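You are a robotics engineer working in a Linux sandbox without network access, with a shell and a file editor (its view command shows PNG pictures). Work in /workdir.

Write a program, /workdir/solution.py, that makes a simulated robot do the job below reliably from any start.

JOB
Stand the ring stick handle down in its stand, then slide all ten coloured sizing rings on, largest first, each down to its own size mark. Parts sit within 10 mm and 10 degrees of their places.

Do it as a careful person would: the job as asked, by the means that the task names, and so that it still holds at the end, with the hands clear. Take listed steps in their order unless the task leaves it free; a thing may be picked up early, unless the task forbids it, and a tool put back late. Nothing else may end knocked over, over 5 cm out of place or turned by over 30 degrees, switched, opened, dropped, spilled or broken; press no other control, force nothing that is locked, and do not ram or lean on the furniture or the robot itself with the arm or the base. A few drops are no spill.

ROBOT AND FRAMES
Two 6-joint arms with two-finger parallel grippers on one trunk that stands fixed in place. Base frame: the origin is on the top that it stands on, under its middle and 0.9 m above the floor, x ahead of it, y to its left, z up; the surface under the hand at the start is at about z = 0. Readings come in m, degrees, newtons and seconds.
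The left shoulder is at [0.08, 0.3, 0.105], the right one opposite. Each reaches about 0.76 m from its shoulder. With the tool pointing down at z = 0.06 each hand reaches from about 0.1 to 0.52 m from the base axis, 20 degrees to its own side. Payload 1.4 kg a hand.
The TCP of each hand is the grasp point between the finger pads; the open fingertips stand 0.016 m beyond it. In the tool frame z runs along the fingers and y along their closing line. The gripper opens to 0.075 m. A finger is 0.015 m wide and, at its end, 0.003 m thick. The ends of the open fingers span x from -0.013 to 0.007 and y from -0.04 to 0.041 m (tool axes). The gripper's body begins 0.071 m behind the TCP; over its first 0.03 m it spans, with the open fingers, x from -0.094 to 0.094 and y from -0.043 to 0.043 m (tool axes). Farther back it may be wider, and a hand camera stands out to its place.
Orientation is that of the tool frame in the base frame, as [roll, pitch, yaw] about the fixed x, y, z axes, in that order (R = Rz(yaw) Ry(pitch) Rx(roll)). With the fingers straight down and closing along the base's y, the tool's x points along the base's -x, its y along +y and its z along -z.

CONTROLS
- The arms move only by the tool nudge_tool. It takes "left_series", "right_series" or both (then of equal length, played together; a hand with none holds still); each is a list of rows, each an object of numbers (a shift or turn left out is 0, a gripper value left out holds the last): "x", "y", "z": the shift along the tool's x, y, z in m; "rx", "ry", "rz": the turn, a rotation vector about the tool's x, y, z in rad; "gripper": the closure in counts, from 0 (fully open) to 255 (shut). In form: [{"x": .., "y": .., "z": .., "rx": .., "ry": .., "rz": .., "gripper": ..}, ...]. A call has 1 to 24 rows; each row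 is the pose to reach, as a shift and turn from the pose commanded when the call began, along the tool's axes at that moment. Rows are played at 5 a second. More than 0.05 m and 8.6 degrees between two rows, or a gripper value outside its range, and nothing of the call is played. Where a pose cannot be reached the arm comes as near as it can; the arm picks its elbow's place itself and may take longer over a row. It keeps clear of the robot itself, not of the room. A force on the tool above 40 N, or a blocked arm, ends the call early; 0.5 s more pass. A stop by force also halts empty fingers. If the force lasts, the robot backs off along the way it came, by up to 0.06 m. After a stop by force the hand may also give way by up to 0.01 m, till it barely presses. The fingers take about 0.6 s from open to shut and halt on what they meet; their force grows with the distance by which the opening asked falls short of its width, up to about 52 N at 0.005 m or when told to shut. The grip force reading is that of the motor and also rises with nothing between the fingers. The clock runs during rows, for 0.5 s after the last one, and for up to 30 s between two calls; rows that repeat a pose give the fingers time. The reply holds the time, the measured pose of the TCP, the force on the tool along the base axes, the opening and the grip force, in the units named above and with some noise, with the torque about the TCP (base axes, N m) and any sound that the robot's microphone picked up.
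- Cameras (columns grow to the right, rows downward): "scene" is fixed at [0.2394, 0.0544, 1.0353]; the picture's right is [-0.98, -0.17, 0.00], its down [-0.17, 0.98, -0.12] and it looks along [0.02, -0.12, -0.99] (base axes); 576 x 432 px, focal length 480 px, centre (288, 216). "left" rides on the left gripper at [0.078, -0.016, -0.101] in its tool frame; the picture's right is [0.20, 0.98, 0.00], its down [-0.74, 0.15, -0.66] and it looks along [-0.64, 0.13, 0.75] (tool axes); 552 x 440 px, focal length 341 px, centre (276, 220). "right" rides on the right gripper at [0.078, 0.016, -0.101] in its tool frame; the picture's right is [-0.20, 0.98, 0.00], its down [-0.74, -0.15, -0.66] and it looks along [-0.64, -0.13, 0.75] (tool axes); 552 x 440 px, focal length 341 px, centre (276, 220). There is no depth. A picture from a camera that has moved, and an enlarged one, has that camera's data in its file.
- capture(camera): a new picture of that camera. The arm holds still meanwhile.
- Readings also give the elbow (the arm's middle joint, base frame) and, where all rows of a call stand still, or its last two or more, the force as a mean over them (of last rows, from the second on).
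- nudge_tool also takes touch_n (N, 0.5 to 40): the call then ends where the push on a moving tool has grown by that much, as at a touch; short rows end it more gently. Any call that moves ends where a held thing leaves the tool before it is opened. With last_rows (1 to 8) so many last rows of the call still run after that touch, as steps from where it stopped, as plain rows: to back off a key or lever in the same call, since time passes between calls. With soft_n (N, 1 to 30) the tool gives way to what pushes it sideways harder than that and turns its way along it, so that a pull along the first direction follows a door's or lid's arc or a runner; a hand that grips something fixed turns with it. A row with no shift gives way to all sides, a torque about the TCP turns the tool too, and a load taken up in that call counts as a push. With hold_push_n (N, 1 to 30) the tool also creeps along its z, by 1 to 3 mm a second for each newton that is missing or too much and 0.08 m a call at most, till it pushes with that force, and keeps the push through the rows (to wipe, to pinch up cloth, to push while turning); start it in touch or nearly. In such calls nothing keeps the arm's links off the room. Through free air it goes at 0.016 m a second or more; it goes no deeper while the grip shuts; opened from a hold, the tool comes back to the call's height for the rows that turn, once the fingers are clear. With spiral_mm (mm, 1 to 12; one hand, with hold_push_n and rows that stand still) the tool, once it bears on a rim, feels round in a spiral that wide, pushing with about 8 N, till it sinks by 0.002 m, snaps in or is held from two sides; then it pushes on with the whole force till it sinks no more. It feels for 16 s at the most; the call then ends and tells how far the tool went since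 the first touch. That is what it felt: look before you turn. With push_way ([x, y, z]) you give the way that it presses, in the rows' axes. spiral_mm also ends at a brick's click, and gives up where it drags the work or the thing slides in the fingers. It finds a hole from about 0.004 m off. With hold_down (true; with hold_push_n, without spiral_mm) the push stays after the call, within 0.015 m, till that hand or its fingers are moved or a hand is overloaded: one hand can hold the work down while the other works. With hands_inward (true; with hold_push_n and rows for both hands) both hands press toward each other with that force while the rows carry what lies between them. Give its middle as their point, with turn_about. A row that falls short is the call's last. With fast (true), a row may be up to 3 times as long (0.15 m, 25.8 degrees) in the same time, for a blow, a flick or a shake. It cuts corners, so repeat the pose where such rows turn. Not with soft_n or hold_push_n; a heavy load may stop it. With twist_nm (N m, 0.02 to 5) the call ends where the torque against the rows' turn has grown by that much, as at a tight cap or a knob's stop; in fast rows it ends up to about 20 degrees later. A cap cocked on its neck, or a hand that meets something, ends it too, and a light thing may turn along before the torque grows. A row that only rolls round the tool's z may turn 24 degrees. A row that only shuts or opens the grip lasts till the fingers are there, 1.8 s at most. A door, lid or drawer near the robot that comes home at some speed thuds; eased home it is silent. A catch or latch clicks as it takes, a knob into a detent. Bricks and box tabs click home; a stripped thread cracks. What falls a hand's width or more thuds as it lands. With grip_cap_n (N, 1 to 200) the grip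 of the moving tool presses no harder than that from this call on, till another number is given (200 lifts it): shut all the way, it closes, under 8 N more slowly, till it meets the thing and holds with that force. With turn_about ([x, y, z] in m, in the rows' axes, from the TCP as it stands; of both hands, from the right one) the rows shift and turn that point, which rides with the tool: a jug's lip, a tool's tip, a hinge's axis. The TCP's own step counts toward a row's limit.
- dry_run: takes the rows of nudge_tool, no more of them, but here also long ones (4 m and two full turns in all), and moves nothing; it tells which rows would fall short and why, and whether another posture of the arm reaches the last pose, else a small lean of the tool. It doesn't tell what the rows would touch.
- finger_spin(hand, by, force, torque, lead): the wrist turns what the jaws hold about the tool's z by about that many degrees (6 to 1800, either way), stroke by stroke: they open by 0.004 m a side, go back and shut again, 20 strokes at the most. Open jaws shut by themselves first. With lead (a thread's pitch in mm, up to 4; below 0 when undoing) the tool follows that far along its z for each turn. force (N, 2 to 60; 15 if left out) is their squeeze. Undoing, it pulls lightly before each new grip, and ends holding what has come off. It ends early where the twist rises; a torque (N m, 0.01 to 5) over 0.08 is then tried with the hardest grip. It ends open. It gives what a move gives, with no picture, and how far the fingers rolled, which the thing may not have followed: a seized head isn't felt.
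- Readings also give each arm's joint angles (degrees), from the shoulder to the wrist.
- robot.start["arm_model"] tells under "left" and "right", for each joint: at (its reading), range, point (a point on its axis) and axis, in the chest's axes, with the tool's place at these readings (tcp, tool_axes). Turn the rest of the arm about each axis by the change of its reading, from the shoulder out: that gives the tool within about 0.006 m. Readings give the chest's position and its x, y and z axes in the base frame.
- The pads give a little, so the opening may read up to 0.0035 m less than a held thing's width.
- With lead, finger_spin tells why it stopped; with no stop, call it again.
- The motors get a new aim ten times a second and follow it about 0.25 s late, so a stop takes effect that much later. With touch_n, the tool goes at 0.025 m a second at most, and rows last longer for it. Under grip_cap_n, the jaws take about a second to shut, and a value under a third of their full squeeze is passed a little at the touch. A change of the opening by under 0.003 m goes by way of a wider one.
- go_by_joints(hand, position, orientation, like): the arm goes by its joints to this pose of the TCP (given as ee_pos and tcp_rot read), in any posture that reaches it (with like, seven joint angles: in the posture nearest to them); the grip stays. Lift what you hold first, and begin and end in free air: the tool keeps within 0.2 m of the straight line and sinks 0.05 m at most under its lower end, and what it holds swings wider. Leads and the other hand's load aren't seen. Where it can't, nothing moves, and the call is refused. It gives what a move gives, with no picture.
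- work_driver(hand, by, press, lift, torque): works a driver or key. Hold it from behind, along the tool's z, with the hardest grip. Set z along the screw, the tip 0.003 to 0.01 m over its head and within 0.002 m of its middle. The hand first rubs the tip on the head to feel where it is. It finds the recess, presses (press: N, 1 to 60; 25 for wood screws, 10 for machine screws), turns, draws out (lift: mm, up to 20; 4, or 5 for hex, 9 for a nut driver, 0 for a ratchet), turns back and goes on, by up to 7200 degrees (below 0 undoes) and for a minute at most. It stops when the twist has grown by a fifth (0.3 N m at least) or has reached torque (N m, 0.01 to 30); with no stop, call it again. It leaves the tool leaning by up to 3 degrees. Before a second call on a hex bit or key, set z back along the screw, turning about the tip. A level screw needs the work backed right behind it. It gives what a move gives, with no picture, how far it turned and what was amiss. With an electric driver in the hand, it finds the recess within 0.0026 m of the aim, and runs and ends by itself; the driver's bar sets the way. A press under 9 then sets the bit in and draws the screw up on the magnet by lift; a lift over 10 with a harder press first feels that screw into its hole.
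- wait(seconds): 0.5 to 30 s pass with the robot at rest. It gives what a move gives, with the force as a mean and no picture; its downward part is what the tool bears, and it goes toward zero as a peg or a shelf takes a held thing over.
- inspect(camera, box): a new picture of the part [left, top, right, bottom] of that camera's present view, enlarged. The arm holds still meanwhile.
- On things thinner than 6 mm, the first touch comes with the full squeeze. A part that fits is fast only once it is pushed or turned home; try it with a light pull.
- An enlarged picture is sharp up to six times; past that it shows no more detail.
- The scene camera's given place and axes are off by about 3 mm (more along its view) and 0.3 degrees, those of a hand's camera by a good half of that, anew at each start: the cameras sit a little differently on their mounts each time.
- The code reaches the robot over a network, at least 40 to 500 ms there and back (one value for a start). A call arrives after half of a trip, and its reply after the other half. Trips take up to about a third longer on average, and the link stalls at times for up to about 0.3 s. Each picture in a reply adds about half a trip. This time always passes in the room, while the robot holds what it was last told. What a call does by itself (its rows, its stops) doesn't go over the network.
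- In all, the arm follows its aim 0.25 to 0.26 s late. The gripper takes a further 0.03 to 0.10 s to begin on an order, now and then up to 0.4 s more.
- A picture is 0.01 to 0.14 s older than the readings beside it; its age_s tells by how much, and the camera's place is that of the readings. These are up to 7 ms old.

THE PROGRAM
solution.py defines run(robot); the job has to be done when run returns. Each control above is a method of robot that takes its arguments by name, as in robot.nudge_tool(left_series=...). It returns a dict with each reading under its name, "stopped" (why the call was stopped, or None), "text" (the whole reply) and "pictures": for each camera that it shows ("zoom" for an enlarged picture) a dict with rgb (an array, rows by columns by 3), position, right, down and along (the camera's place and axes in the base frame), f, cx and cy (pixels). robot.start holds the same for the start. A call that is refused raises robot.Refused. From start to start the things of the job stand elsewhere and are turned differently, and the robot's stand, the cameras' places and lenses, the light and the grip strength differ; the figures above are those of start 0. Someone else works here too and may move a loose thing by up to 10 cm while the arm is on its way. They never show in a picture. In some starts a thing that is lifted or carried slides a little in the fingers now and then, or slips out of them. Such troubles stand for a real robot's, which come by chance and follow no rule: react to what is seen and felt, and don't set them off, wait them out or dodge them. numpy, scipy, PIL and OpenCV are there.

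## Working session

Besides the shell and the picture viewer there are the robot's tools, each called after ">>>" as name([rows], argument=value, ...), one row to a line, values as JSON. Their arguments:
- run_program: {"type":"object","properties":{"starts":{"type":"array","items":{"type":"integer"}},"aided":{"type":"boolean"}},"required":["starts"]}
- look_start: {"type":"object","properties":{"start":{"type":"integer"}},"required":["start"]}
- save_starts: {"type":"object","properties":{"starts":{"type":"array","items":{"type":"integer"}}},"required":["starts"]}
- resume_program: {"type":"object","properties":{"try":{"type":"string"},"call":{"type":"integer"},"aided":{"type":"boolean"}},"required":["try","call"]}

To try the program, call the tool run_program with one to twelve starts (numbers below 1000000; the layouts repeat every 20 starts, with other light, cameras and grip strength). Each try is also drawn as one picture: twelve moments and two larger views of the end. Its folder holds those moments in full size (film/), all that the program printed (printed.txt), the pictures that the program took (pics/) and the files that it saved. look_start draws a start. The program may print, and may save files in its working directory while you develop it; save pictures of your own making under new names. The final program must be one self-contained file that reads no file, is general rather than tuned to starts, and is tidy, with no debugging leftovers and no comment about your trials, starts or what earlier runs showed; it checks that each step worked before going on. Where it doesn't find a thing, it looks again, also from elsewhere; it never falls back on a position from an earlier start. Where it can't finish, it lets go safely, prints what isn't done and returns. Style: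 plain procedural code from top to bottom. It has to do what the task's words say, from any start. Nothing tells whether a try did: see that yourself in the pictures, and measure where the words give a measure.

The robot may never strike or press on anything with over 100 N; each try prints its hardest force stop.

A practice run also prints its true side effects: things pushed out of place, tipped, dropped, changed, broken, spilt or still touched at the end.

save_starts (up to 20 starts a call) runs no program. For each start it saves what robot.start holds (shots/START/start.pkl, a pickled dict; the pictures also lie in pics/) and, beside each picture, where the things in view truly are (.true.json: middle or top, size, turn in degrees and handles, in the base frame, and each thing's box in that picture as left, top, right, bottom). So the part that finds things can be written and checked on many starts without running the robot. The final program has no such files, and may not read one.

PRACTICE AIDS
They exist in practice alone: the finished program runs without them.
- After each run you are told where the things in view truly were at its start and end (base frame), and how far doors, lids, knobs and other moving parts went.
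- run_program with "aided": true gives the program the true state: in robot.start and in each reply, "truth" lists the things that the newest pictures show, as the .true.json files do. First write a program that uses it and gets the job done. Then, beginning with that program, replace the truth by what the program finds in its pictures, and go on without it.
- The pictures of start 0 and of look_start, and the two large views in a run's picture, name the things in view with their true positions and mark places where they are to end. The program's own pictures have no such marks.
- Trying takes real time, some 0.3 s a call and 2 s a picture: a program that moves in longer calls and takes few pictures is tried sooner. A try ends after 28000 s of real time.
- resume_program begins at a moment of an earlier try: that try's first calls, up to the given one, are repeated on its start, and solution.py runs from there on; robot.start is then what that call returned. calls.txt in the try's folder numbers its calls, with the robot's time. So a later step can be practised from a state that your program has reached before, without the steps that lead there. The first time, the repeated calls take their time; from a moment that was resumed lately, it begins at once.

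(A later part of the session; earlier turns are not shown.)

>>> run_program(starts=[118,119,132,133,134,135,136,137,138,139,125,126], aided=true)

```text
start 118: the program ran to its end; ended at 536 s after 483 calls; force stops 0; side effects: none; picture: runs/046_start118/film.png
truly, at the start (base frame, m): ring stick stand middle [0.284, -0.091, 0.03], turned -154.0 degrees; ring stick middle [0.437, 0.014, 0.01], turned 90.0 degrees; black sizing ring middle [0.261, 0.333, 0.004], turned 177.0 degrees; blue sizing ring middle [0.37, 0.312, 0.004], turned -54.0 degrees; purple sizing ring middle [0.522, 0.143, 0.004], turned -146.0 degrees; green sizing ring middle [0.321, 0.243, 0.004], turned -94.0 degrees; teal sizing ring middle [0.257, 0.122, 0.004], turned -26.0 degrees; white sizing ring middle [0.453, -0.106, 0.004], turned 113.0 degrees; orange sizing ring middle [0.425, -0.189, 0.004], turned -99.0 degrees; yellow sizing ring middle [0.188, 0.032, 0.004], turned -141.0 degrees; red sizing ring middle [0.232, -0.283, 0.004], turned 44.0 degrees; pink sizing ring middle [0.291, -0.205, 0.004], turned 50.0 degrees; wire nippers handle middle [0.505, 0.326, 0.007], turned to 20.0 degrees (shut 20.0, open 0.0); stone bead middle [0.457, 0.178, 0.003], turned -94.0 degrees; brass wire spool middle [0.452, 0.42, 0.011], turned -90.0 degrees; wire nippers middle [0.525, 0.295, 0.007], turned -142.0 degrees
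truly, at the end (base frame, m): ring stick stand middle [0.284, -0.091, 0.03], turned -154.0 degrees; ring stick middle [0.434, 0.029, 0.01], turned 30.0 degrees; black sizing ring middle [0.261, 0.333, 0.004], turned 177.0 degrees; blue sizing ring middle [0.37, 0.312, 0.004], turned -54.0 degrees; purple sizing ring middle [0.522, 0.143, 0.004], turned -146.0 degrees; green sizing ring middle [0.321, 0.243, 0.004], turned -94.0 degrees; teal sizing ring middle [0.257, 0.122, 0.004], turned -26.0 degrees; white sizing ring middle [0.453, -0.106, 0.004], turned 113.0 degrees; orange sizing ring middle [0.425, -0.189, 0.004], turned -99.0 degrees; yellow sizing ring middle [0.188, 0.032, 0.004], turned -141.0 degrees; red sizing ring middle [0.232, -0.283, 0.004], turned 44.0 degrees; pink sizing ring middle [0.291, -0.205, 0.004], turned 50.0 degrees; steel bench block middle [0.28, 0.55, 0.01], turned -82.0 degrees; polishing cloth middle [0.294, -0.706, 0.009], its own corners [[0.23, -0.656, 0.005], [0.227, -0.738, 0.001], [0.375, -0.771, 0.001], [0.338, -0.621, 0.001]], 67% lying open; ring size board middle [0.176, 0.215, 0.003], turned -90.0 degrees; wrapped bead ring middle [0.405, 0.537, 0.004], turned -90.0 degrees
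truly, parts that move: wire nippers handle turns from 20 (shut) to 0 (open) degrees: 20 at the start, 20 to 20 on the way, 20 at the end; chain-nose pliers handle turns from 34 (shut) to 0 (open) degrees: 34 at the start, 34 to 34 on the way, 34 at the end
Not done: the stick is not seen standing in its stand.
Not done: these rings are not at their marks: blue, orange, green, pink, black, red, white, purple, yellow, teal

start 119: the program ran to its end; ended at 1175 s after 630 calls; force stops 0; side effects: none; picture: runs/046_start119/film.png
truly, at the start (base frame, m): ring stick stand middle [0.354, 0.128, 0.03], turned 57.0 degrees; ring stick middle [0.437, -0.086, 0.01], turned 90.0 degrees; black sizing ring middle [0.272, 0.267, 0.004], turned 27.0 degrees; blue sizing ring middle [0.155, 0.204, 0.01], turned 68.0 degrees; purple sizing ring middle [0.264, 0.095, 0.004], turned 73.0 degrees; green sizing ring middle [0.345, 0.292, 0.004], turned 174.0 degrees; teal sizing ring middle [0.28, -0.219, 0.004], turned -76.0 degrees; white sizing ring middle [0.352, -0.008, 0.004], turned 12.0 degrees; orange sizing ring middle [0.263, -0.312, 0.004], turned -13.0 degrees; yellow sizing ring middle [0.363, -0.234, 0.004], turned -12.0 degrees; red sizing ring middle [0.303, -0.171, 0.004], turned -139.0 degrees; pink sizing ring middle [0.421, -0.245, 0.004], turned 7.0 degrees; brass wire spool middle [0.452, 0.32, 0.011], turned -90.0 degrees; wire nippers handle middle [0.505, 0.226, 0.007], turned to 20.0 degrees (shut 20.0, open 0.0); wrapped bead ring middle [0.405, 0.437, 0.004], turned -90.0 degrees; wire tail middle [0.431, 0.428, 0.0], turned -90.0 degrees
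truly, at the end (base frame, m): ring stick stand middle [0.354, 0.128, 0.03], turned 57.0 degrees; ring stick middle [0.354, 0.127, 0.157], turned 177.0 degrees; black sizing ring middle [0.354, 0.128, 0.179], turned -10.0 degrees; blue sizing ring middle [0.354, 0.127, 0.125], turned 35.0 degrees; purple sizing ring middle [0.354, 0.128, 0.222], turned 80.0 degrees; green sizing ring middle [0.354, 0.127, 0.152], turned 140.0 degrees; teal sizing ring middle [0.354, 0.127, 0.251], turned -18.0 degrees; white sizing ring middle [0.355, 0.127, 0.207], turned 20.0 degrees; orange sizing ring middle [0.354, 0.127, 0.138], turned 50.0 degrees; yellow sizing ring middle [0.354, 0.127, 0.235], turned 20.0 degrees; red sizing ring middle [0.354, 0.127, 0.193], turned -100.0 degrees; pink sizing ring middle [0.354, 0.128, 0.165], turned 50.0 degrees; steel bench block middle [0.28, 0.45, 0.01], turned -82.0 degrees; rawhide mallet middle [0.213, 0.641, 0.019], turned 86.0 degrees; green ring box lid middle [0.37, 0.59, 0.032], turned to -0.0 degrees (shut 0.0, open 95.0); ring box middle [0.37, 0.59, 0.012], turned -90.0 degrees
truly, parts that move: wire nippers handle turns from 20 (shut) to 0 (open) degrees: 20 at the start, 20 to 20 on the way, 20 at the end; chain-nose pliers handle turns from 34 (shut) to 0 (open) degrees: 34 at the start, 34 to 34 on the way, 34 at the end; green ring box lid turns from 0 (shut) to 95 (open) degrees: -0 at the start, -0 to -0 on the way, -0 at the end

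start 132: the program ran to its end; ended at 1212 s after 674 calls; force stops 0; side effects: none; picture: runs/046_start132/film.png
truly, at the start (base frame, m): ring stick stand middle [0.346, -0.037, 0.03], turned -4.0 degrees; ring stick middle [0.487, -0.136, 0.01], turned 90.0 degrees; black sizing ring middle [0.248, -0.083, 0.01], turned 38.0 degrees; blue sizing ring middle [0.341, 0.2, 0.004], turned -40.0 degrees; purple sizing ring middle [0.348, 0.128, 0.004], turned 77.0 degrees; green sizing ring middle [0.352, -0.224, 0.004], turned -141.0 degrees; teal sizing ring middle [0.354, 0.083, 0.004], turned -78.0 degrees; white sizing ring middle [0.415, -0.423, 0.004], turned 114.0 degrees; orange sizing ring middle [0.439, -0.305, 0.004], turned -30.0 degrees; yellow sizing ring middle [0.313, -0.142, 0.004], turned -150.0 degrees; red sizing ring middle [0.226, -0.234, 0.01], turned -20.0 degrees; pink sizing ring middle [0.388, -0.335, 0.004], turned 53.0 degrees; brass wire spool middle [0.502, 0.27, 0.011], turned -90.0 degrees; wrapped bead ring middle [0.455, 0.387, 0.004], turned -90.0 degrees; steel bench block middle [0.33, 0.4, 0.01], turned -82.0 degrees; brass wire middle [0.575, -0.28, 0.001]
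truly, at the end (base frame, m): ring stick stand middle [0.346, -0.037, 0.03], turned -4.0 degrees; ring stick middle [0.346, -0.037, 0.157], turned 7.0 degrees; black sizing ring middle [0.346, -0.037, 0.18], turned 29.0 degrees; blue sizing ring middle [0.346, -0.037, 0.124], turned -61.0 degrees; purple sizing ring middle [0.346, -0.037, 0.221], turned 59.0 degrees; green sizing ring middle [0.346, -0.037, 0.153], turned -121.0 degrees; teal sizing ring middle [0.346, -0.037, 0.251], turned -66.0 degrees; white sizing ring middle [0.346, -0.037, 0.207], turned 179.0 degrees; orange sizing ring middle [0.346, -0.037, 0.138], turned 14.0 degrees; yellow sizing ring middle [0.346, -0.037, 0.234], turned -136.0 degrees; red sizing ring middle [0.346, -0.037, 0.194], turned -1.0 degrees; pink sizing ring middle [0.346, -0.037, 0.166], turned 104.0 degrees; rawhide mallet middle [0.263, 0.591, 0.019], turned 86.0 degrees; ring size board middle [0.211, -0.273, 0.003], turned -81.0 degrees; steel bench block middle [0.33, 0.4, 0.01], turned -82.0 degrees; green ring box lid middle [0.42, 0.54, 0.032], turned to -0.0 degrees (shut 0.0, open 95.0)
truly, parts that move: chain-nose pliers handle turns from 34 (shut) to 0 (open) degrees: 34 at the start, 34 to 34 on the way, 34 at the end; green ring box lid turns from 0 (shut) to 95 (open) degrees: -0 at the start, -0 to -0 on the way, -0 at the end; wire nippers handle turns from 20 (shut) to 0 (open) degrees: 20 at the start, 20 to 20 on the way, 20 at the end

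start 133: the program ran to its end; ended at 1549 s after 782 calls; force stops 0; side effects: none; picture: runs/046_start133/film.png
truly, at the start (base frame, m): ring stick stand middle [0.338, 0.146, 0.03], turned -143.0 degrees; ring stick middle [0.437, 0.014, 0.01], turned 90.0 degrees; black sizing ring middle [0.19, 0.41, 0.004], turned -160.0 degrees; blue sizing ring middle [0.322, 0.4, 0.004], turned 52.0 degrees; purple sizing ring middle [0.215, 0.022, 0.007], turned -24.0 degrees; green sizing ring middle [0.368, 0.258, 0.004], turned 84.0 degrees; teal sizing ring middle [0.303, -0.143, 0.004], turned -125.0 degrees; white sizing ring middle [0.453, -0.057, 0.004], turned 67.0 degrees; orange sizing ring middle [0.315, -0.046, 0.004], turned 142.0 degrees; yellow sizing ring middle [0.163, -0.148, 0.01], turned -56.0 degrees; red sizing ring middle [0.36, -0.066, 0.004], turned -91.0 degrees; pink sizing ring middle [0.203, 0.063, 0.004], turned 162.0 degrees; wire nippers handle middle [0.505, 0.326, 0.007], turned to 20.0 degrees (shut 20.0, open 0.0); stone bead middle [0.457, 0.178, 0.003], turned -94.0 degrees; brass wire spool middle [0.452, 0.42, 0.011], turned -90.0 degrees; wire nippers middle [0.525, 0.295, 0.007], turned -142.0 degrees
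truly, at the end (base frame, m): ring stick stand middle [0.338, 0.146, 0.03], turned -143.0 degrees; ring stick middle [0.338, 0.147, 0.157], turned 178.0 degrees; black sizing ring middle [0.338, 0.147, 0.179], turned 110.0 degrees; blue sizing ring middle [0.338, 0.146, 0.124], turned 5.0 degrees; purple sizing ring middle [0.338, 0.147, 0.22], turned -40.0 degrees; green sizing ring middle [0.338, 0.147, 0.151], turned 80.0 degrees; teal sizing ring middle [0.338, 0.147, 0.25], turned -92.0 degrees; white sizing ring middle [0.338, 0.147, 0.207], turned 80.0 degrees; orange sizing ring middle [0.338, 0.147, 0.139], turned 170.0 degrees; yellow sizing ring middle [0.338, 0.147, 0.233], turned -10.0 degrees; red sizing ring middle [0.338, 0.147, 0.192], turned -70.0 degrees; pink sizing ring middle [0.338, 0.147, 0.165], turned -160.0 degrees; steel bench block middle [0.28, 0.55, 0.01], turned -82.0 degrees; polishing cloth middle [0.294, -0.706, 0.009], its own corners [[0.23, -0.656, 0.005], [0.227, -0.738, 0.001], [0.375, -0.771, 0.001], [0.338, -0.621, 0.001]], 67% lying open; rawhide mallet middle [0.213, 0.741, 0.019], turned 86.0 degrees; ring size board middle [0.176, 0.215, 0.003], turned -90.0 degrees
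truly, parts that move: wire nippers handle turns from 20 (shut) to 0 (open) degrees: 20 at the start, 20 to 20 on the way, 20 at the end; chain-nose pliers handle turns from 34 (shut) to 0 (open) degrees: 34 at the start, 34 to 34 on the way, 34 at the end; green ring box lid turns from 0 (shut) to 95 (open) degrees: -0 at the start, -0 to -0 on the way, -0 at the end

start 134: the program ran to its end; ended at 1285 s after 672 calls; force stops 0; side effects: none; picture: runs/046_start134/film.png
truly, at the start (base frame, m): ring stick stand middle [0.474, 0.045, 0.03], turned -95.0 degrees; ring stick middle [0.487, -0.036, 0.01], turned 90.0 degrees; black sizing ring middle [0.234, -0.015, 0.004], turned 137.0 degrees; blue sizing ring middle [0.445, 0.187, 0.004], turned 50.0 degrees; purple sizing ring middle [0.36, 0.166, 0.004], turned 97.0 degrees; green sizing ring middle [0.266, -0.114, 0.009], turned 136.0 degrees; teal sizing ring middle [0.346, 0.038, 0.004], turned 59.0 degrees; white sizing ring middle [0.297, 0.013, 0.004], turned -62.0 degrees; orange sizing ring middle [0.444, -0.11, 0.004], turned 170.0 degrees; yellow sizing ring middle [0.398, -0.174, 0.004], turned 147.0 degrees; red sizing ring middle [0.351, -0.088, 0.004], turned 114.0 degrees; pink sizing ring middle [0.232, -0.254, 0.01], turned -32.0 degrees; brass wire spool middle [0.502, 0.37, 0.011], turned -90.0 degrees; wire nippers handle middle [0.555, 0.276, 0.007], turned to 20.0 degrees (shut 20.0, open 0.0); ring size board middle [0.24, -0.216, 0.003], turned -81.0 degrees; wire nippers middle [0.575, 0.245, 0.007], turned -142.0 degrees
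truly, at the end (base frame, m): ring stick stand middle [0.474, 0.045, 0.03], turned -95.0 degrees; ring stick middle [0.474, 0.045, 0.157], turned 168.0 degrees; black sizing ring middle [0.474, 0.045, 0.179], turned 160.0 degrees; blue sizing ring middle [0.474, 0.045, 0.125], turned 40.0 degrees; purple sizing ring middle [0.474, 0.045, 0.221], turned 85.0 degrees; green sizing ring middle [0.474, 0.045, 0.151], turned 100.0 degrees; teal sizing ring middle [0.474, 0.045, 0.247], turned 70.0 degrees; white sizing ring middle [0.474, 0.045, 0.207], turned -50.0 degrees; orange sizing ring middle [0.474, 0.045, 0.138], turned -170.0 degrees; yellow sizing ring middle [0.474, 0.045, 0.235], turned 175.0 degrees; red sizing ring middle [0.474, 0.045, 0.193], turned 130.0 degrees; pink sizing ring middle [0.474, 0.045, 0.166], turned 10.0 degrees; steel bench block middle [0.33, 0.5, 0.01], turned -82.0 degrees; ring size board middle [0.24, -0.216, 0.003], turned -81.0 degrees; polishing cloth middle [0.344, -0.756, 0.009], its own corners [[0.28, -0.706, 0.005], [0.277, -0.788, 0.001], [0.425, -0.821, 0.001], [0.388, -0.671, 0.001]], 67% lying open; wrapped bead ring middle [0.455, 0.487, 0.004], turned -90.0 degrees
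truly, parts that move: wire nippers handle turns from 20 (shut) to 0 (open) degrees: 20 at the start, 20 to 20 on the way, 20 at the end; chain-nose pliers handle turns from 34 (shut) to 0 (open) degrees: 34 at the start, 34 to 34 on the way, 34 at the end; green ring box lid turns from 0 (shut) to 95 (open) degrees: -0 at the start, -0 to -0 on the way, -0 at the end

start 135: the program ran to its end; ended at 1278 s after 638 calls; force stops 0; side effects: none; picture: runs/046_start135/film.png
truly, at the start (base frame, m): ring stick stand middle [0.369, 0.139, 0.03], turned -108.0 degrees; ring stick middle [0.437, 0.014, 0.01], turned 90.0 degrees; black sizing ring middle [0.251, 0.241, 0.004], turned 115.0 degrees; blue sizing ring middle [0.245, 0.117, 0.004], turned 63.0 degrees; purple sizing ring middle [0.31, -0.041, 0.004], turned 71.0 degrees; green sizing ring middle [0.41, -0.121, 0.004], turned -176.0 degrees; teal sizing ring middle [0.347, -0.142, 0.004], turned 113.0 degrees; white sizing ring middle [0.315, 0.318, 0.004], turned -167.0 degrees; orange sizing ring middle [0.362, 0.257, 0.004], turned 62.0 degrees; yellow sizing ring middle [0.151, 0.049, 0.004], turned -133.0 degrees; red sizing ring middle [0.249, 0.062, 0.004], turned 14.0 degrees; pink sizing ring middle [0.31, -0.202, 0.004], turned 88.0 degrees; wire nippers handle middle [0.505, 0.326, 0.007], turned to 20.0 degrees (shut 20.0, open 0.0); stone bead middle [0.457, 0.178, 0.003], turned -94.0 degrees; wire nippers middle [0.525, 0.295, 0.007], turned -142.0 degrees; brass wire spool middle [0.452, 0.42, 0.011], turned -90.0 degrees
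truly, at the end (base frame, m): ring stick stand middle [0.369, 0.139, 0.03], turned -108.0 degrees; ring stick middle [0.369, 0.138, 0.157], turned -69.0 degrees; black sizing ring middle [0.369, 0.138, 0.179], turned 74.0 degrees; blue sizing ring middle [0.369, 0.138, 0.124], turned 74.0 degrees; purple sizing ring middle [0.369, 0.138, 0.221], turned 104.0 degrees; green sizing ring middle [0.369, 0.138, 0.152], turned -166.0 degrees; teal sizing ring middle [0.369, 0.138, 0.251], turned 143.0 degrees; white sizing ring middle [0.369, 0.138, 0.207], turned 164.0 degrees; orange sizing ring middle [0.369, 0.138, 0.137], turned 44.0 degrees; yellow sizing ring middle [0.369, 0.138, 0.234], turned -106.0 degrees; red sizing ring middle [0.369, 0.138, 0.193], turned 44.0 degrees; pink sizing ring middle [0.369, 0.138, 0.166], turned 134.0 degrees; polishing cloth middle [0.294, -0.706, 0.009], its own corners [[0.23, -0.656, 0.005], [0.227, -0.738, 0.001], [0.375, -0.771, 0.001], [0.338, -0.621, 0.001]], 67% lying open; ring size board middle [0.176, 0.215, 0.003], turned -90.0 degrees; wrapped bead ring middle [0.405, 0.537, 0.004], turned -90.0 degrees
truly, parts that move: wire nippers handle turns from 20 (shut) to 0 (open) degrees: 20 at the start, 20 to 20 on the way, 20 at the end; chain-nose pliers handle turns from 34 (shut) to 0 (open) degrees: 34 at the start, 34 to 34 on the way, 34 at the end; green ring box lid turns from 0 (shut) to 95 (open) degrees: -0 at the start, -0 to -0 on the way, -0 at the end

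start 136: the program ran to its end; ended at 1232 s after 677 calls; force stops 0; side effects: none; picture: runs/046_start136/film.png
truly, at the start (base frame, m): ring stick stand middle [0.442, 0.045, 0.03], turned -97.0 degrees; ring stick middle [0.487, -0.036, 0.01], turned 90.0 degrees; black sizing ring middle [0.361, 0.184, 0.004], turned -34.0 degrees; blue sizing ring middle [0.303, -0.051, 0.004], turned 11.0 degrees; purple sizing ring middle [0.53, 0.084, 0.004], turned -36.0 degrees; green sizing ring middle [0.327, 0.261, 0.004], turned 111.0 degrees; teal sizing ring middle [0.232, -0.221, 0.01], turned 121.0 degrees; white sizing ring middle [0.356, 0.041, 0.004], turned -156.0 degrees; orange sizing ring middle [0.298, -0.11, 0.004], turned 120.0 degrees; yellow sizing ring middle [0.423, -0.232, 0.004], turned 43.0 degrees; red sizing ring middle [0.351, -0.232, 0.004], turned -20.0 degrees; pink sizing ring middle [0.37, -0.16, 0.004], turned 21.0 degrees; brass wire spool middle [0.502, 0.37, 0.011], turned -90.0 degrees; wire nippers handle middle [0.555, 0.276, 0.007], turned to 20.0 degrees (shut 20.0, open 0.0); wire nippers middle [0.575, 0.245, 0.007], turned -142.0 degrees; wrapped bead ring middle [0.455, 0.487, 0.004], turned -90.0 degrees
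truly, at the end (base frame, m): ring stick stand middle [0.442, 0.045, 0.03], turned -97.0 degrees; ring stick middle [0.442, 0.045, 0.157], turned -69.0 degrees; black sizing ring middle [0.442, 0.045, 0.179], turned -46.0 degrees; blue sizing ring middle [0.442, 0.045, 0.124], turned 44.0 degrees; purple sizing ring middle [0.442, 0.045, 0.221], turned -16.0 degrees; green sizing ring middle [0.442, 0.045, 0.153], turned 89.0 degrees; teal sizing ring middle [0.442, 0.045, 0.248], turned 163.0 degrees; white sizing ring middle [0.442, 0.045, 0.207], turned -151.0 degrees; orange sizing ring middle [0.442, 0.045, 0.138], turned 149.0 degrees; yellow sizing ring middle [0.442, 0.045, 0.234], turned 74.0 degrees; red sizing ring middle [0.442, 0.045, 0.193], turned 14.0 degrees; pink sizing ring middle [0.442, 0.045, 0.166], turned 44.0 degrees; steel bench block middle [0.33, 0.5, 0.01], turned -82.0 degrees; bench brush middle [0.341, -0.612, 0.008], turned 5.0 degrees; ring size board middle [0.205, -0.193, 0.003], turned -96.0 degrees; polishing cloth middle [0.344, -0.756, 0.009], its own corners [[0.28, -0.706, 0.005], [0.277, -0.788, 0.001], [0.425, -0.821, 0.001], [0.388, -0.671, 0.001]], 67% lying open
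truly, parts that move: wire nippers handle turns from 20 (shut) to 0 (open) degrees: 20 at the start, 20 to 20 on the way, 20 at the end; chain-nose pliers handle turns from 34 (shut) to 0 (open) degrees: 34 at the start, 34 to 34 on the way, 34 at the end; green ring box lid turns from 0 (shut) to 95 (open) degrees: -0 at the start, -0 to -0 on the way, -0 at the end

start 137: the program ran to its end; ended at 1341 s after 665 calls; force stops 0; side effects: none; picture: runs/046_start137/film.png
truly, at the start (base frame, m): ring stick stand middle [0.423, 0.156, 0.03], turned 67.0 degrees; ring stick middle [0.487, -0.086, 0.01], turned 90.0 degrees; black sizing ring middle [0.304, 0.217, 0.004], turned 159.0 degrees; blue sizing ring middle [0.309, -0.03, 0.004], turned -113.0 degrees; purple sizing ring middle [0.241, -0.156, 0.01], turned -93.0 degrees; green sizing ring middle [0.333, 0.14, 0.004], turned -111.0 degrees; teal sizing ring middle [0.379, 0.057, 0.004], turned 31.0 degrees; white sizing ring middle [0.201, -0.107, 0.01], turned 28.0 degrees; orange sizing ring middle [0.471, -0.201, 0.004], turned -97.0 degrees; yellow sizing ring middle [0.407, -0.144, 0.004], turned -52.0 degrees; red sizing ring middle [0.222, -0.303, 0.01], turned -142.0 degrees; pink sizing ring middle [0.309, -0.266, 0.004], turned -165.0 degrees; brass wire spool middle [0.502, 0.32, 0.011], turned -90.0 degrees; wrapped bead ring middle [0.455, 0.437, 0.004], turned -90.0 degrees; steel bench block middle [0.33, 0.45, 0.01], turned -82.0 degrees; wire nippers handle middle [0.555, 0.226, 0.007], turned to 20.0 degrees (shut 20.0, open 0.0)
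truly, at the end (base frame, m): ring stick stand middle [0.423, 0.156, 0.03], turned 67.0 degrees; ring stick middle [0.423, 0.156, 0.157], turned 180.0 degrees; black sizing ring middle [0.423, 0.156, 0.18], turned 142.0 degrees; blue sizing ring middle [0.423, 0.156, 0.125], turned -83.0 degrees; purple sizing ring middle [0.423, 0.156, 0.221], turned -38.0 degrees; green sizing ring middle [0.423, 0.156, 0.151], turned -98.0 degrees; teal sizing ring middle [0.423, 0.156, 0.25], turned 48.0 degrees; white sizing ring middle [0.423, 0.156, 0.207], turned 82.0 degrees; orange sizing ring middle [0.423, 0.156, 0.138], turned -68.0 degrees; yellow sizing ring middle [0.423, 0.156, 0.234], turned -23.0 degrees; red sizing ring middle [0.423, 0.156, 0.194], turned -98.0 degrees; pink sizing ring middle [0.423, 0.156, 0.166], turned -128.0 degrees; steel bench block middle [0.33, 0.45, 0.01], turned -82.0 degrees; green ring box lid middle [0.42, 0.59, 0.032], turned to -0.0 degrees (shut 0.0, open 95.0); ring box middle [0.42, 0.59, 0.012], turned -90.0 degrees; ring size board middle [0.226, -0.215, 0.003], turned -90.0 degrees
truly, parts that move: wire nippers handle turns from 20 (shut) to 0 (open) degrees: 20 at the start, 20 to 20 on the way, 20 at the end; chain-nose pliers handle turns from 34 (shut) to 0 (open) degrees: 34 at the start, 34 to 34 on the way, 34 at the end; green ring box lid turns from 0 (shut) to 95 (open) degrees: -0 at the start, -0 to -0 on the way, -0 at the end

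start 138: the program ran to its end; ended at 688 s after 495 calls; force stops 0; side effects: none; picture: runs/046_start138/film.png
truly, at the start (base frame, m): ring stick stand middle [0.284, -0.091, 0.03], turned -154.0 degrees; ring stick middle [0.437, 0.014, 0.01], turned 90.0 degrees; black sizing ring middle [0.261, 0.333, 0.004], turned 177.0 degrees; blue sizing ring middle [0.37, 0.312, 0.004], turned -54.0 degrees; purple sizing ring middle [0.522, 0.143, 0.004], turned -146.0 degrees; green sizing ring middle [0.321, 0.243, 0.004], turned -94.0 degrees; white sizing ring middle [0.453, -0.106, 0.004], turned 113.0 degrees; orange sizing ring middle [0.425, -0.189, 0.004], turned -99.0 degrees; red sizing ring middle [0.232, -0.283, 0.004], turned 44.0 degrees; pink sizing ring middle [0.291, -0.205, 0.004], turned 50.0 degrees; wire nippers handle middle [0.505, 0.326, 0.007], turned to 20.0 degrees (shut 20.0, open 0.0); stone bead middle [0.457, 0.178, 0.003], turned -94.0 degrees; brass wire spool middle [0.452, 0.42, 0.011], turned -90.0 degrees; wire nippers middle [0.525, 0.295, 0.007], turned -142.0 degrees; chain-nose pliers handle middle [0.534, -0.301, 0.005], turned to 34.0 degrees (shut 34.0, open 0.0); chain-nose pliers middle [0.535, -0.342, 0.005], turned -170.0 degrees
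truly, at the end (base frame, m): ring stick stand middle [0.284, -0.091, 0.03], turned -154.0 degrees; ring stick middle [0.429, 0.015, 0.01], turned 30.0 degrees; black sizing ring middle [0.261, 0.333, 0.004], turned 177.0 degrees; blue sizing ring middle [0.37, 0.312, 0.004], turned -54.0 degrees; purple sizing ring middle [0.522, 0.143, 0.004], turned -146.0 degrees; green sizing ring middle [0.321, 0.243, 0.004], turned -94.0 degrees; teal sizing ring middle [0.257, 0.122, 0.004], turned -26.0 degrees; white sizing ring middle [0.453, -0.106, 0.004], turned 113.0 degrees; orange sizing ring middle [0.425, -0.189, 0.004], turned -99.0 degrees; red sizing ring middle [0.232, -0.283, 0.004], turned 44.0 degrees; pink sizing ring middle [0.291, -0.205, 0.004], turned 50.0 degrees; steel bench block middle [0.28, 0.55, 0.01], turned -82.0 degrees; bench brush middle [0.291, -0.562, 0.008], turned 5.0 degrees; polishing cloth middle [0.294, -0.706, 0.009], its own corners [[0.23, -0.656, 0.005], [0.227, -0.738, 0.001], [0.375, -0.771, 0.001], [0.338, -0.621, 0.001]], 67% lying open; rawhide mallet middle [0.213, 0.741, 0.019], turned 86.0 degrees; wrapped bead ring middle [0.405, 0.537, 0.004], turned -90.0 degrees
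truly, parts that move: wire nippers handle turns from 20 (shut) to 0 (open) degrees: 20 at the start, 20 to 20 on the way, 20 at the end; chain-nose pliers handle turns from 34 (shut) to 0 (open) degrees: 34 at the start, 34 to 34 on the way, 34 at the end
Not done: the stick is not seen standing in its stand.
Not done: these rings are not at their marks: blue, orange, green, pink, black, red, white, purple, yellow, teal

start 139: the program ran to its end; ended at 1245 s after 678 calls; force stops 0; side effects: none; picture: runs/046_start139/film.png
truly, at the start (base frame, m): ring stick stand middle [0.354, 0.128, 0.03], turned 57.0 degrees; ring stick middle [0.437, -0.086, 0.01], turned 90.0 degrees; black sizing ring middle [0.272, 0.267, 0.004], turned 27.0 degrees; blue sizing ring middle [0.155, 0.204, 0.01], turned 68.0 degrees; purple sizing ring middle [0.264, 0.095, 0.004], turned 73.0 degrees; green sizing ring middle [0.345, 0.292, 0.004], turned 174.0 degrees; teal sizing ring middle [0.28, -0.219, 0.004], turned -76.0 degrees; white sizing ring middle [0.352, -0.008, 0.004], turned 12.0 degrees; orange sizing ring middle [0.263, -0.312, 0.004], turned -13.0 degrees; yellow sizing ring middle [0.363, -0.234, 0.004], turned -12.0 degrees; red sizing ring middle [0.303, -0.171, 0.004], turned -139.0 degrees; pink sizing ring middle [0.421, -0.245, 0.004], turned 7.0 degrees; brass wire spool middle [0.452, 0.32, 0.011], turned -90.0 degrees; wire nippers handle middle [0.505, 0.226, 0.007], turned to 20.0 degrees (shut 20.0, open 0.0); wrapped bead ring middle [0.405, 0.437, 0.004], turned -90.0 degrees; wire tail middle [0.431, 0.428, 0.0], turned -90.0 degrees
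truly, at the end (base frame, m): ring stick stand middle [0.354, 0.128, 0.03], turned 57.0 degrees; ring stick middle [0.354, 0.128, 0.157], turned 178.0 degrees; black sizing ring middle [0.354, 0.128, 0.179], turned -9.0 degrees; blue sizing ring middle [0.354, 0.128, 0.125], turned 36.0 degrees; purple sizing ring middle [0.354, 0.128, 0.221], turned 81.0 degrees; green sizing ring middle [0.354, 0.128, 0.152], turned 141.0 degrees; teal sizing ring middle [0.354, 0.128, 0.25], turned -14.0 degrees; white sizing ring middle [0.354, 0.128, 0.208], turned 21.0 degrees; orange sizing ring middle [0.354, 0.128, 0.141], turned 63.0 degrees; yellow sizing ring middle [0.354, 0.128, 0.234], turned 21.0 degrees; red sizing ring middle [0.354, 0.128, 0.193], turned -99.0 degrees; pink sizing ring middle [0.354, 0.128, 0.166], turned 36.0 degrees; steel bench block middle [0.28, 0.45, 0.01], turned -82.0 degrees; rawhide mallet middle [0.213, 0.641, 0.019], turned 86.0 degrees; green ring box lid middle [0.37, 0.59, 0.032], turned to -0.0 degrees (shut 0.0, open 95.0); ring box middle [0.37, 0.59, 0.012], turned -90.0 degrees
truly, parts that move: wire nippers handle turns from 20 (shut) to 0 (open) degrees: 20 at the start, 20 to 20 on the way, 20 at the end; chain-nose pliers handle turns from 34 (shut) to 0 (open) degrees: 34 at the start, 34 to 34 on the way, 34 at the end; green ring box lid turns from 0 (shut) to 95 (open) degrees: -0 at the start, -0 to -0 on the way, -0 at the end

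start 125: the program ran to its end; ended at 1145 s after 700 calls; force stops 0; side effects: none; picture: runs/046_start125/film.png
truly, at the start (base frame, m): ring stick stand middle [0.372, -0.141, 0.03], turned 105.0 degrees; ring stick middle [0.437, 0.014, 0.01], turned 90.0 degrees; black sizing ring middle [0.291, 0.409, 0.004], turned -161.0 degrees; blue sizing ring middle [0.279, 0.094, 0.004], turned 175.0 degrees; purple sizing ring middle [0.342, -0.029, 0.004], turned 56.0 degrees; green sizing ring middle [0.226, 0.005, 0.004], turned -1.0 degrees; teal sizing ring middle [0.507, 0.088, 0.004], turned -33.0 degrees; white sizing ring middle [0.462, 0.111, 0.004], turned 3.0 degrees; orange sizing ring middle [0.4, -0.041, 0.004], turned -8.0 degrees; yellow sizing ring middle [0.339, 0.156, 0.004], turned -5.0 degrees; red sizing ring middle [0.264, 0.151, 0.004], turned 93.0 degrees; pink sizing ring middle [0.198, -0.116, 0.01], turned -147.0 degrees; wire nippers handle middle [0.505, 0.326, 0.007], turned to 20.0 degrees (shut 20.0, open 0.0); stone bead middle [0.457, 0.178, 0.003], turned -94.0 degrees; wire nippers middle [0.525, 0.295, 0.007], turned -142.0 degrees; brass wire spool middle [0.452, 0.42, 0.011], turned -90.0 degrees
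truly, at the end (base frame, m): ring stick stand middle [0.372, -0.14, 0.03], turned 105.0 degrees; ring stick middle [0.373, -0.14, 0.157], turned -13.0 degrees; black sizing ring middle [0.373, -0.14, 0.18], turned 115.0 degrees; blue sizing ring middle [0.373, -0.14, 0.127], turned 132.0 degrees; purple sizing ring middle [0.373, -0.14, 0.221], turned 40.0 degrees; green sizing ring middle [0.373, -0.14, 0.152], turned -35.0 degrees; teal sizing ring middle [0.373, -0.14, 0.248], turned -50.0 degrees; white sizing ring middle [0.373, -0.14, 0.207], turned -20.0 degrees; orange sizing ring middle [0.373, -0.14, 0.138], turned 10.0 degrees; yellow sizing ring middle [0.373, -0.14, 0.234], turned -35.0 degrees; red sizing ring middle [0.373, -0.14, 0.193], turned 55.0 degrees; pink sizing ring middle [0.373, -0.14, 0.166], turned 160.0 degrees; steel bench block middle [0.28, 0.55, 0.01], turned -82.0 degrees; polishing cloth middle [0.294, -0.706, 0.009], its own corners [[0.23, -0.656, 0.005], [0.227, -0.738, 0.001], [0.375, -0.771, 0.001], [0.338, -0.621, 0.001]], 67% lying open; rawhide mallet middle [0.213, 0.741, 0.019], turned 86.0 degrees; ring size board middle [0.176, 0.215, 0.003], turned -90.0 degrees
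truly, parts that move: wire nippers handle turns from 20 (shut) to 0 (open) degrees: 20 at the start, 20 to 20 on the way, 20 at the end; chain-nose pliers handle turns from 34 (shut) to 0 (open) degrees: 34 at the start, 34 to 34 on the way, 34 at the end; green ring box lid turns from 0 (shut) to 95 (open) degrees: -0 at the start, -0 to -0 on the way, -0 at the end

start 126: the program ran to its end; ended at 1192 s after 705 calls; force stops 0; side effects: none; picture: runs/046_start126/film.png
truly, at the start (base frame, m): ring stick stand middle [0.581, 0.204, 0.03], turned 172.0 degrees; ring stick middle [0.487, 0.064, 0.01], turned 90.0 degrees; black sizing ring middle [0.218, 0.094, 0.004], turned 50.0 degrees; blue sizing ring middle [0.344, 0.415, 0.004], turned -140.0 degrees; purple sizing ring middle [0.332, -0.005, 0.004], turned 112.0 degrees; green sizing ring middle [0.396, 0.007, 0.004], turned 93.0 degrees; teal sizing ring middle [0.323, 0.331, 0.004], turned 47.0 degrees; white sizing ring middle [0.388, -0.101, 0.004], turned -79.0 degrees; orange sizing ring middle [0.438, -0.002, 0.004], turned 89.0 degrees; yellow sizing ring middle [0.289, 0.016, 0.004], turned -139.0 degrees; red sizing ring middle [0.392, 0.113, 0.004], turned -144.0 degrees; pink sizing ring middle [0.313, 0.08, 0.004], turned 95.0 degrees; ring size board middle [0.226, 0.265, 0.003], turned -90.0 degrees; wire nippers handle middle [0.555, 0.376, 0.007], turned to 20.0 degrees (shut 20.0, open 0.0); wire nippers middle [0.575, 0.345, 0.007], turned -142.0 degrees; chain-nose pliers handle middle [0.584, -0.251, 0.005], turned to 34.0 degrees (shut 34.0, open 0.0)
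truly, at the end (base frame, m): ring stick stand middle [0.581, 0.204, 0.03], turned 172.0 degrees; ring stick middle [0.581, 0.204, 0.157], turned -46.0 degrees; black sizing ring middle [0.581, 0.204, 0.18], turned 97.0 degrees; blue sizing ring middle [0.581, 0.204, 0.125], turned -173.0 degrees; purple sizing ring middle [0.581, 0.204, 0.22], turned 157.0 degrees; green sizing ring middle [0.581, 0.204, 0.152], turned 127.0 degrees; teal sizing ring middle [0.581, 0.204, 0.247], turned 37.0 degrees; white sizing ring middle [0.581, 0.204, 0.207], turned -53.0 degrees; orange sizing ring middle [0.581, 0.204, 0.14], turned 142.0 degrees; yellow sizing ring middle [0.581, 0.204, 0.235], turned -113.0 degrees; red sizing ring middle [0.581, 0.204, 0.195], turned -114.0 degrees; pink sizing ring middle [0.581, 0.204, 0.166], turned 127.0 degrees; steel bench block middle [0.33, 0.6, 0.01], turned -82.0 degrees; ring size board middle [0.226, 0.265, 0.003], turned -90.0 degrees
truly, parts that move: wire nippers handle turns from 20 (shut) to 0 (open) degrees: 20 at the start, 20 to 20 on the way, 20 at the end; chain-nose pliers handle turns from 34 (shut) to 0 (open) degrees: 34 at the start, 34 to 34 on the way, 34 at the end; green ring box lid turns from 0 (shut) to 95 (open) degrees: -0 at the start, -0 to -0 on the way, -0 at the end
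```

```bash
cd /workdir; sh brief.sh runs/046_start118 | head -120; wc -l src/*.py
```

```text
runs/046_start118 SURVEY SURVEY 
 stick@166l32 c0.77 NOROUTE <lay stick [0.468 0.014 0.011] [ 1.    -0.004  0.029]> TIP0.0 TIP0.0 SURVEY 
 stick@225l32 c0.65 NOROUTE <lay stick [0.47  0.014 0.011] [ 1.    -0.003  0.029]> TIP0.0 TIP0.0 SURVEY 
 stick@284l32 c0.79 NOROUTE <lay stick [0.473 0.013 0.011] [ 1.    -0.     0.029]> TIP0.0 TIP0.0 SURVEY 
 stick@341l32 c0.77 NOROUTE <lay stick [0.35  0.18  0.011] [0.506 0.862 0.029]> TIP0.0 TIP0.0 SURVEY 
 stick@397l32 c0.75 NOROUTE <lay stick [0.44  0.    0.011] [ 0.483 -0.875  0.029]> TIP0.0 TIP0.0 SURVEY 
 stick@454l32 c0.52 TIP0.0 TIP0.0 <Not done: the stick is not seen standing in its stand.> <Not done: these rings are not at their marks: blue, orange, green, pink, black, red, white, purple, yellow, te> <END [-117, -131, -144, -158, -172, -185, -199, -212, -226, -239]>
   272 src/p1_base.py
   544 src/p2_vision.py
   308 src/p3_motion.py
   246 src/p4_look.py
   109 src/p4b_bench.py
   221 src/p5_stick.py
   320 src/p6_rings.py
    31 src/p7_job.py
  2051 total
```

```bash
cd /workdir; cat src/p5_stick.py
```

```text
# ---------------------------------------------------------------- the stick

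ENTRY_LEAN = 0.1


def stick_grasps(job, tip, axis):
    """Ways to take the lying stick at its balance point, with the camera over its tip or over its handle."""
    grasps = []
    for arm in job.arms:
        for about, tilt in ((0, 15), (0, 25), (0, 32), (0, 38), (180, 0), (180, 15)):
            axes = leaning(np.degrees(np.arctan2(axis[1], axis[0])) + about, tilt)
            point = tip + STICK_BALANCE * axis
            hold = hold_point(axes, point[2])
            q = inverse(arm, point - axes @ hold, axes)
            if joint_margin(arm, q) > 3 and clearance(job, arm, q)[0] > 0:
                grasps.append(SimpleNamespace(arm=arm, q=q, hold=hold, way=axis @ axes, tilt=tilt, hole=job.stand))
    return grasps


def handle_end(grasp):
    return grasp.hold + (STICK_LENGTH - STICK_BALANCE) * grasp.way


def upright_posture(job, grasp, axes, height):
    """The posture, with the tool turned about so, that has the handle's end this high over the stand's hole.

    The handle fits closely, so it enters leaning, with one edge first, and comes upright as it sinks.
    The loaded wrist bends a little, so its camera sees the hole aside; the stick is turned to make up for that.
    """
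    lean = ENTRY_LEAN * ramp(height, -0.022, -0.005) * unit((job.stand - grasp.arm.root) * [1, 1, 0])
    axes = onto(axes @ grasp.way, unit(grasp.hole - job.stand - 0.16 * (UP + lean))) @ axes
    return inverse(grasp.arm, grasp.hole + height * UP - axes @ handle_end(grasp), axes)


def plan_stick(job, tip, axis):
    """The grasp and the tool's axes over the stand that leave the joints the most room.

    The axes are None where the grasp only serves to move the stick to a better place.
    """
    plans = [(-np.inf, None, None)]
    for grasp in stick_grasps(job, tip, axis):
        plans.append((joint_margin(grasp.arm, grasp.q) - 200, grasp, None))
        for heading in range(0, 360, 5):
            axes = rot("z", heading) @ onto(grasp.way, -UP)
            postures = [upright_posture(job, grasp, axes, height) for height in (0.035, -0.055)]
            room = joint_margin(grasp.arm, grasp.q, *postures)
            if (room > 2 and clearance(job, grasp.arm, postures[1])[0] > 0.005
                    and in_view(hand_view(job, grasp.arm, postures[0]), job.stand, 20)):
                plans.append((room - 0.7 * max(grasp.tilt - 32, 0), grasp, axes))
    return max(plans, key=itemgetter(0))[1:]


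def holds_stick(arm):
    return 0.012 < arm.width < 0.028


def take_stick(job, grasp):
    """Go over the stick, check that it is still there, take it and lift it."""
    arm, (tip, axis) = grasp.arm, job.stick
    point, end = tip + STICK_BALANCE * axis, tip + STICK_LENGTH * axis
    if not travel(job, arm, swung(arm, grasp.q, grasp.hold, 0.05, SHOULDER)):
        return False
    pic = look(job, arm, end - 0.04 * axis, 0.09)
    seen, _, score = fit_outline(pic, partial(handle_lines, side=arm.side), end, [axis], 0.008, 0.01)
    shift = halfway_in_depth(pic, seen, end) - end
    keep(job,'collar',pic,stick=(tip,axis));print('   collar',job.robot.n,round(score,2),shift*1e3)  # DEBUG
    if score < 0.55:
        return False
    line_up(job, arm, grasp.hold, point + shift, SHOULDER, 0.002)
    touch_down(job, arm, grasp.hold, point[2] + min(shift[2], 0))
    set_fingers(job, arm, 0)
    if not holds_stick(arm):
        set_fingers(job, arm, STICK_OPENING)
    else:
        grasp.way = axis @ forward(arm, angles(arm))[1]
        arm.weight = STICK_WEIGHT
        arm.load = np.array([[*(grasp.hold + (from_tip - STICK_BALANCE) * grasp.way), 0.014]
                             for from_tip in np.linspace(0.01, 0.278, 13)])
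    swing(job, arm, grasp.hold, 0.1, SHOULDER, 0.4)
    return holds_stick(arm)


def gap_from_the_side(job, arm, gap, sight, way, reach):
    """The gap from the hole to the handle's end is unsure along a sight line: fix it with the idle hand's camera."""
    pic = look(job, other_arm(job, arm), job.stand + gap / 2, 0.08)
    hole, _, hole_score = fit_outline(pic, neck_lines, job.stand, [UP], 0.012, 0.01)
    hole = halfway_in_depth(pic, hole, job.stand)
    end, _, end_score = fit_outline(pic, handle_side_lines, hole + gap, [way], reach, 0.01)
    met = meeting([gap, end - hole], [sight, end - pic["position"]])
    keep(job,'neck',pic,end=hole+gap,way=way,fit=(end,way,hole));print('   neck',np.round([hole_score,end_score],2),(gap*1e3).round(1),(met*1e3).round(1),(np.linalg.norm(np.cross(met - gap, unit(sight)))*1e3).round(2),TRUTH.get('ring stick',{}).get('foot_top_z'))  # DEBUG
    agrees = np.linalg.norm(np.cross(met - gap, unit(sight))) < 0.0008
    return met if agrees and min(hole_score, end_score) > 0.42 else gap


def sight_handle(job, grasp, reach):
    """Look for where the held stick lies in the hand and where the stand's hole is; returns whether both are seen."""
    arm = grasp.arm
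    tcp, axes = forward(arm, angles(arm))
    expected, way = tcp + axes @ handle_end(grasp), axes @ grasp.way
    pic = look(job, arm, expected, 0.09)
    leans = [axes @ rot("y", pitch) @ grasp.way for pitch in np.linspace(-500, 500, 7) * reach]
    fits = [fit_outline(pic, partial(handle_lines, side=arm.side), expected + slid * way, leans, reach, 0.02)
            for slid in np.linspace(-1, 2, 4) * reach]
    e0,w0=expected,way  # DEBUG
    end, way, end_score = max(fits, key=itemgetter(2))
    bright = dict(pic, rgb=3 * pic["rgb"])
    hole, _, hole_score = fit_outline(bright, partial(mouth_lines, side=arm.side), grasp.hole, [UP], reach, 0.01)
    keep(job,'handle',pic,end=e0,way=w0,hole=grasp.hole,fit=(end,way,hole));print('   handle',job.robot.n,np.round([end_score,hole_score],2),((end-e0)*1e3).round(1),angle_between(way,w0).round(1),((at_height(pic,hole,grasp.hole[2])-job.stand)*1e3).round(1),TRUTH.get('ring stick',{}).get('foot_top_z'),end[2].round(3))  # DEBUG
    if end_score < 0.45:
        return False
    end = at_height(pic, end, np.clip(expected[2], end[2] - 0.005, end[2] + 0.005))
    if hole_score > 0.42:
        grasp.hole = at_height(pic, hole, STAND_TOP)
    if hole_score > 0.42 and grasp.watched:
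        end = grasp.hole + gap_from_the_side(job, arm, end - grasp.hole, end - pic["position"], way, 0.6 * reach)
    grasp.way = way @ axes
    grasp.hold = (end - tcp) @ axes - (STICK_LENGTH - STICK_BALANCE) * grasp.way
    return hole_score > 0.42


def aim_handle(job, grasp, axes):
    """Bring the handle's end close over the hole, its low edge well inside; returns whether both are seen."""
    arm = grasp.arm
    follow(job, arm, [upright_posture(job, grasp, axes, 0.026)], 0.3)
    lowered = swung(arm, arm.reading, handle_end(grasp), 0.01, SHOULDER)
    grasp.watched = watch(job, arm, [arm.reading, lowered], job.stand)
    if not (holds_stick(arm) and sight_handle(job, grasp, 0.012)):
        return False
    follow(job, arm, [upright_posture(job, grasp, axes, 0.012)], 0.3)
    for tolerance in (0.001, 0.0006, 0.0006, 0.0007, 0.0008):
        if not (holds_stick(arm) and sight_handle(job, grasp, 0.004)):
            return False
        target = grasp.hole + 0.0011 * unit(forward(arm, angles(arm))[1] @ grasp.way * [1, 1, 0])
        lined_up = line_up(job, arm, handle_end(grasp), target, SHOULDER, tolerance)
        if height_of(arm, handle_end(grasp)) > STAND_TOP + 0.009:
            swing(job, arm, handle_end(grasp), STAND_TOP + 0.005, SHOULDER, 0.1, free=False)
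        elif lined_up:
            break
    return True


def sink_handle(job, grasp):
    """Lower the stick step by step for as long as it follows; returns how far below the rim its end got."""
    arm, end = grasp.arm, handle_end(grasp)
    swing(job, arm, end, grasp.hole[2] - 0.01, SHOULDER, 0.08, free=False)
    axes = forward(arm, angles(arm))[1]
    for depth in (0.017, 0.026, 0.04, HOLE_DEPTH + 0.01):
        follow(job, arm, [upright_posture(job, grasp, axes, -depth)], 0.1, free=False)
        print('   sink',depth,(tool_point(arm, angles(arm), end)-grasp.hole)*1e3)  # DEBUG
        if height_of(arm, end) > grasp.hole[2] - 0.6 * depth + 0.001:
            break
    return grasp.hole[2] - height_of(arm, end)


def lower_into_stand(job, grasp, axes):
    """Set the handle into the hole; where it meets the rim instead, note its length from that and aim again."""
    if not travel(job, grasp.arm, upright_posture(job, grasp, axes, 0.035), 0.6):
        return False
    anchor(job, grasp.arm, grasp.arm.command)
    for _ in range(8):
        if not holds_stick(grasp.arm):
            break
        if aim_handle(job, grasp, axes):
            depth = sink_handle(job, grasp)
            if depth > 0.6 * HOLE_DEPTH:
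                return True
            if depth < 0.006:
                grasp.hold = grasp.hold - depth * grasp.way
            way_out = [upright_posture(job, grasp, axes, height) for height in (0.01, 0.035)]
            follow(job, grasp.arm, way_out, 0.2, free=False)
    return False


def lay_stick_down(job, grasp):
    """Lay the held stick on a bare stretch of the bench, if possible one from which a hand can stand it up."""
    arm, (tip, axis) = grasp.arm, job.stick
    point, taken = tip + STICK_BALANCE * axis, forward(arm, grasp.q)[1]
    taken = onto(taken @ grasp.way, axis) @ taken
    turns = [rot("z", degrees) for degrees in sorted(range(-165, 181, 15), key=abs)]
    for spot, about in [*product(free_spots(job, point, point[2]), turns), (point, turns[0])]:
        axes, ends = about @ taken, spot + np.outer([-STICK_BALANCE, STICK_LENGTH - STICK_BALANCE], about @ axis)
        q = inverse(arm, spot - axes @ grasp.hold, axes)
        suits = (joint_margin(arm, q) > 8 and room_at(job, np.linspace(*ends, 20)).min() > 0.04
                 and plan_stick(job, ends[0], about @ axis)[1] is not None)
        last_choice = spot is point and q is not None
        if (suits or last_choice) and travel(job, arm, swung(arm, q, grasp.hold, 0.07, SHOULDER), 0.6):
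            print('   lay stick',spot,about@axis)  # DEBUG
            touch_down(job, arm, grasp.hold, spot[2])
            let_go(job, arm, STICK_OPENING)
            swing(job, arm, grasp.hold, 0.06, SHOULDER, 0.4)
            return
    lower_and_let_go(job, arm)


def stand_stick(job):
    """Get the stick into its stand, handle down."""
    for _ in range(6):
        if search(job, "stand", "stick") <= FOUND:
            break
        for arm in job.arms:
            set_fingers(job, arm, STICK_OPENING)
        grasp, axes = plan_stick(job, *job.stick)
        if grasp is None:
            break
        print('== stick',job.robot.n,grasp.arm.hand,grasp.tilt,grasp.q.round(),axes is not None)  # DEBUG
        if take_stick(job, grasp) and axes is not None and lower_into_stand(job, grasp, axes):
            let_go(job, grasp.arm, 0.055)
            back_away(job, grasp.arm, 0.07)
        elif holds_stick(grasp.arm):
            lay_stick_down(job, grasp)
        else:
            let_go(job, grasp.arm, STICK_OPENING)
        job.tip = tip_over(job.stand)
        if not park(job):
            break
        if locate_tip(job):
            return True
        job.tip = None
    return False
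```

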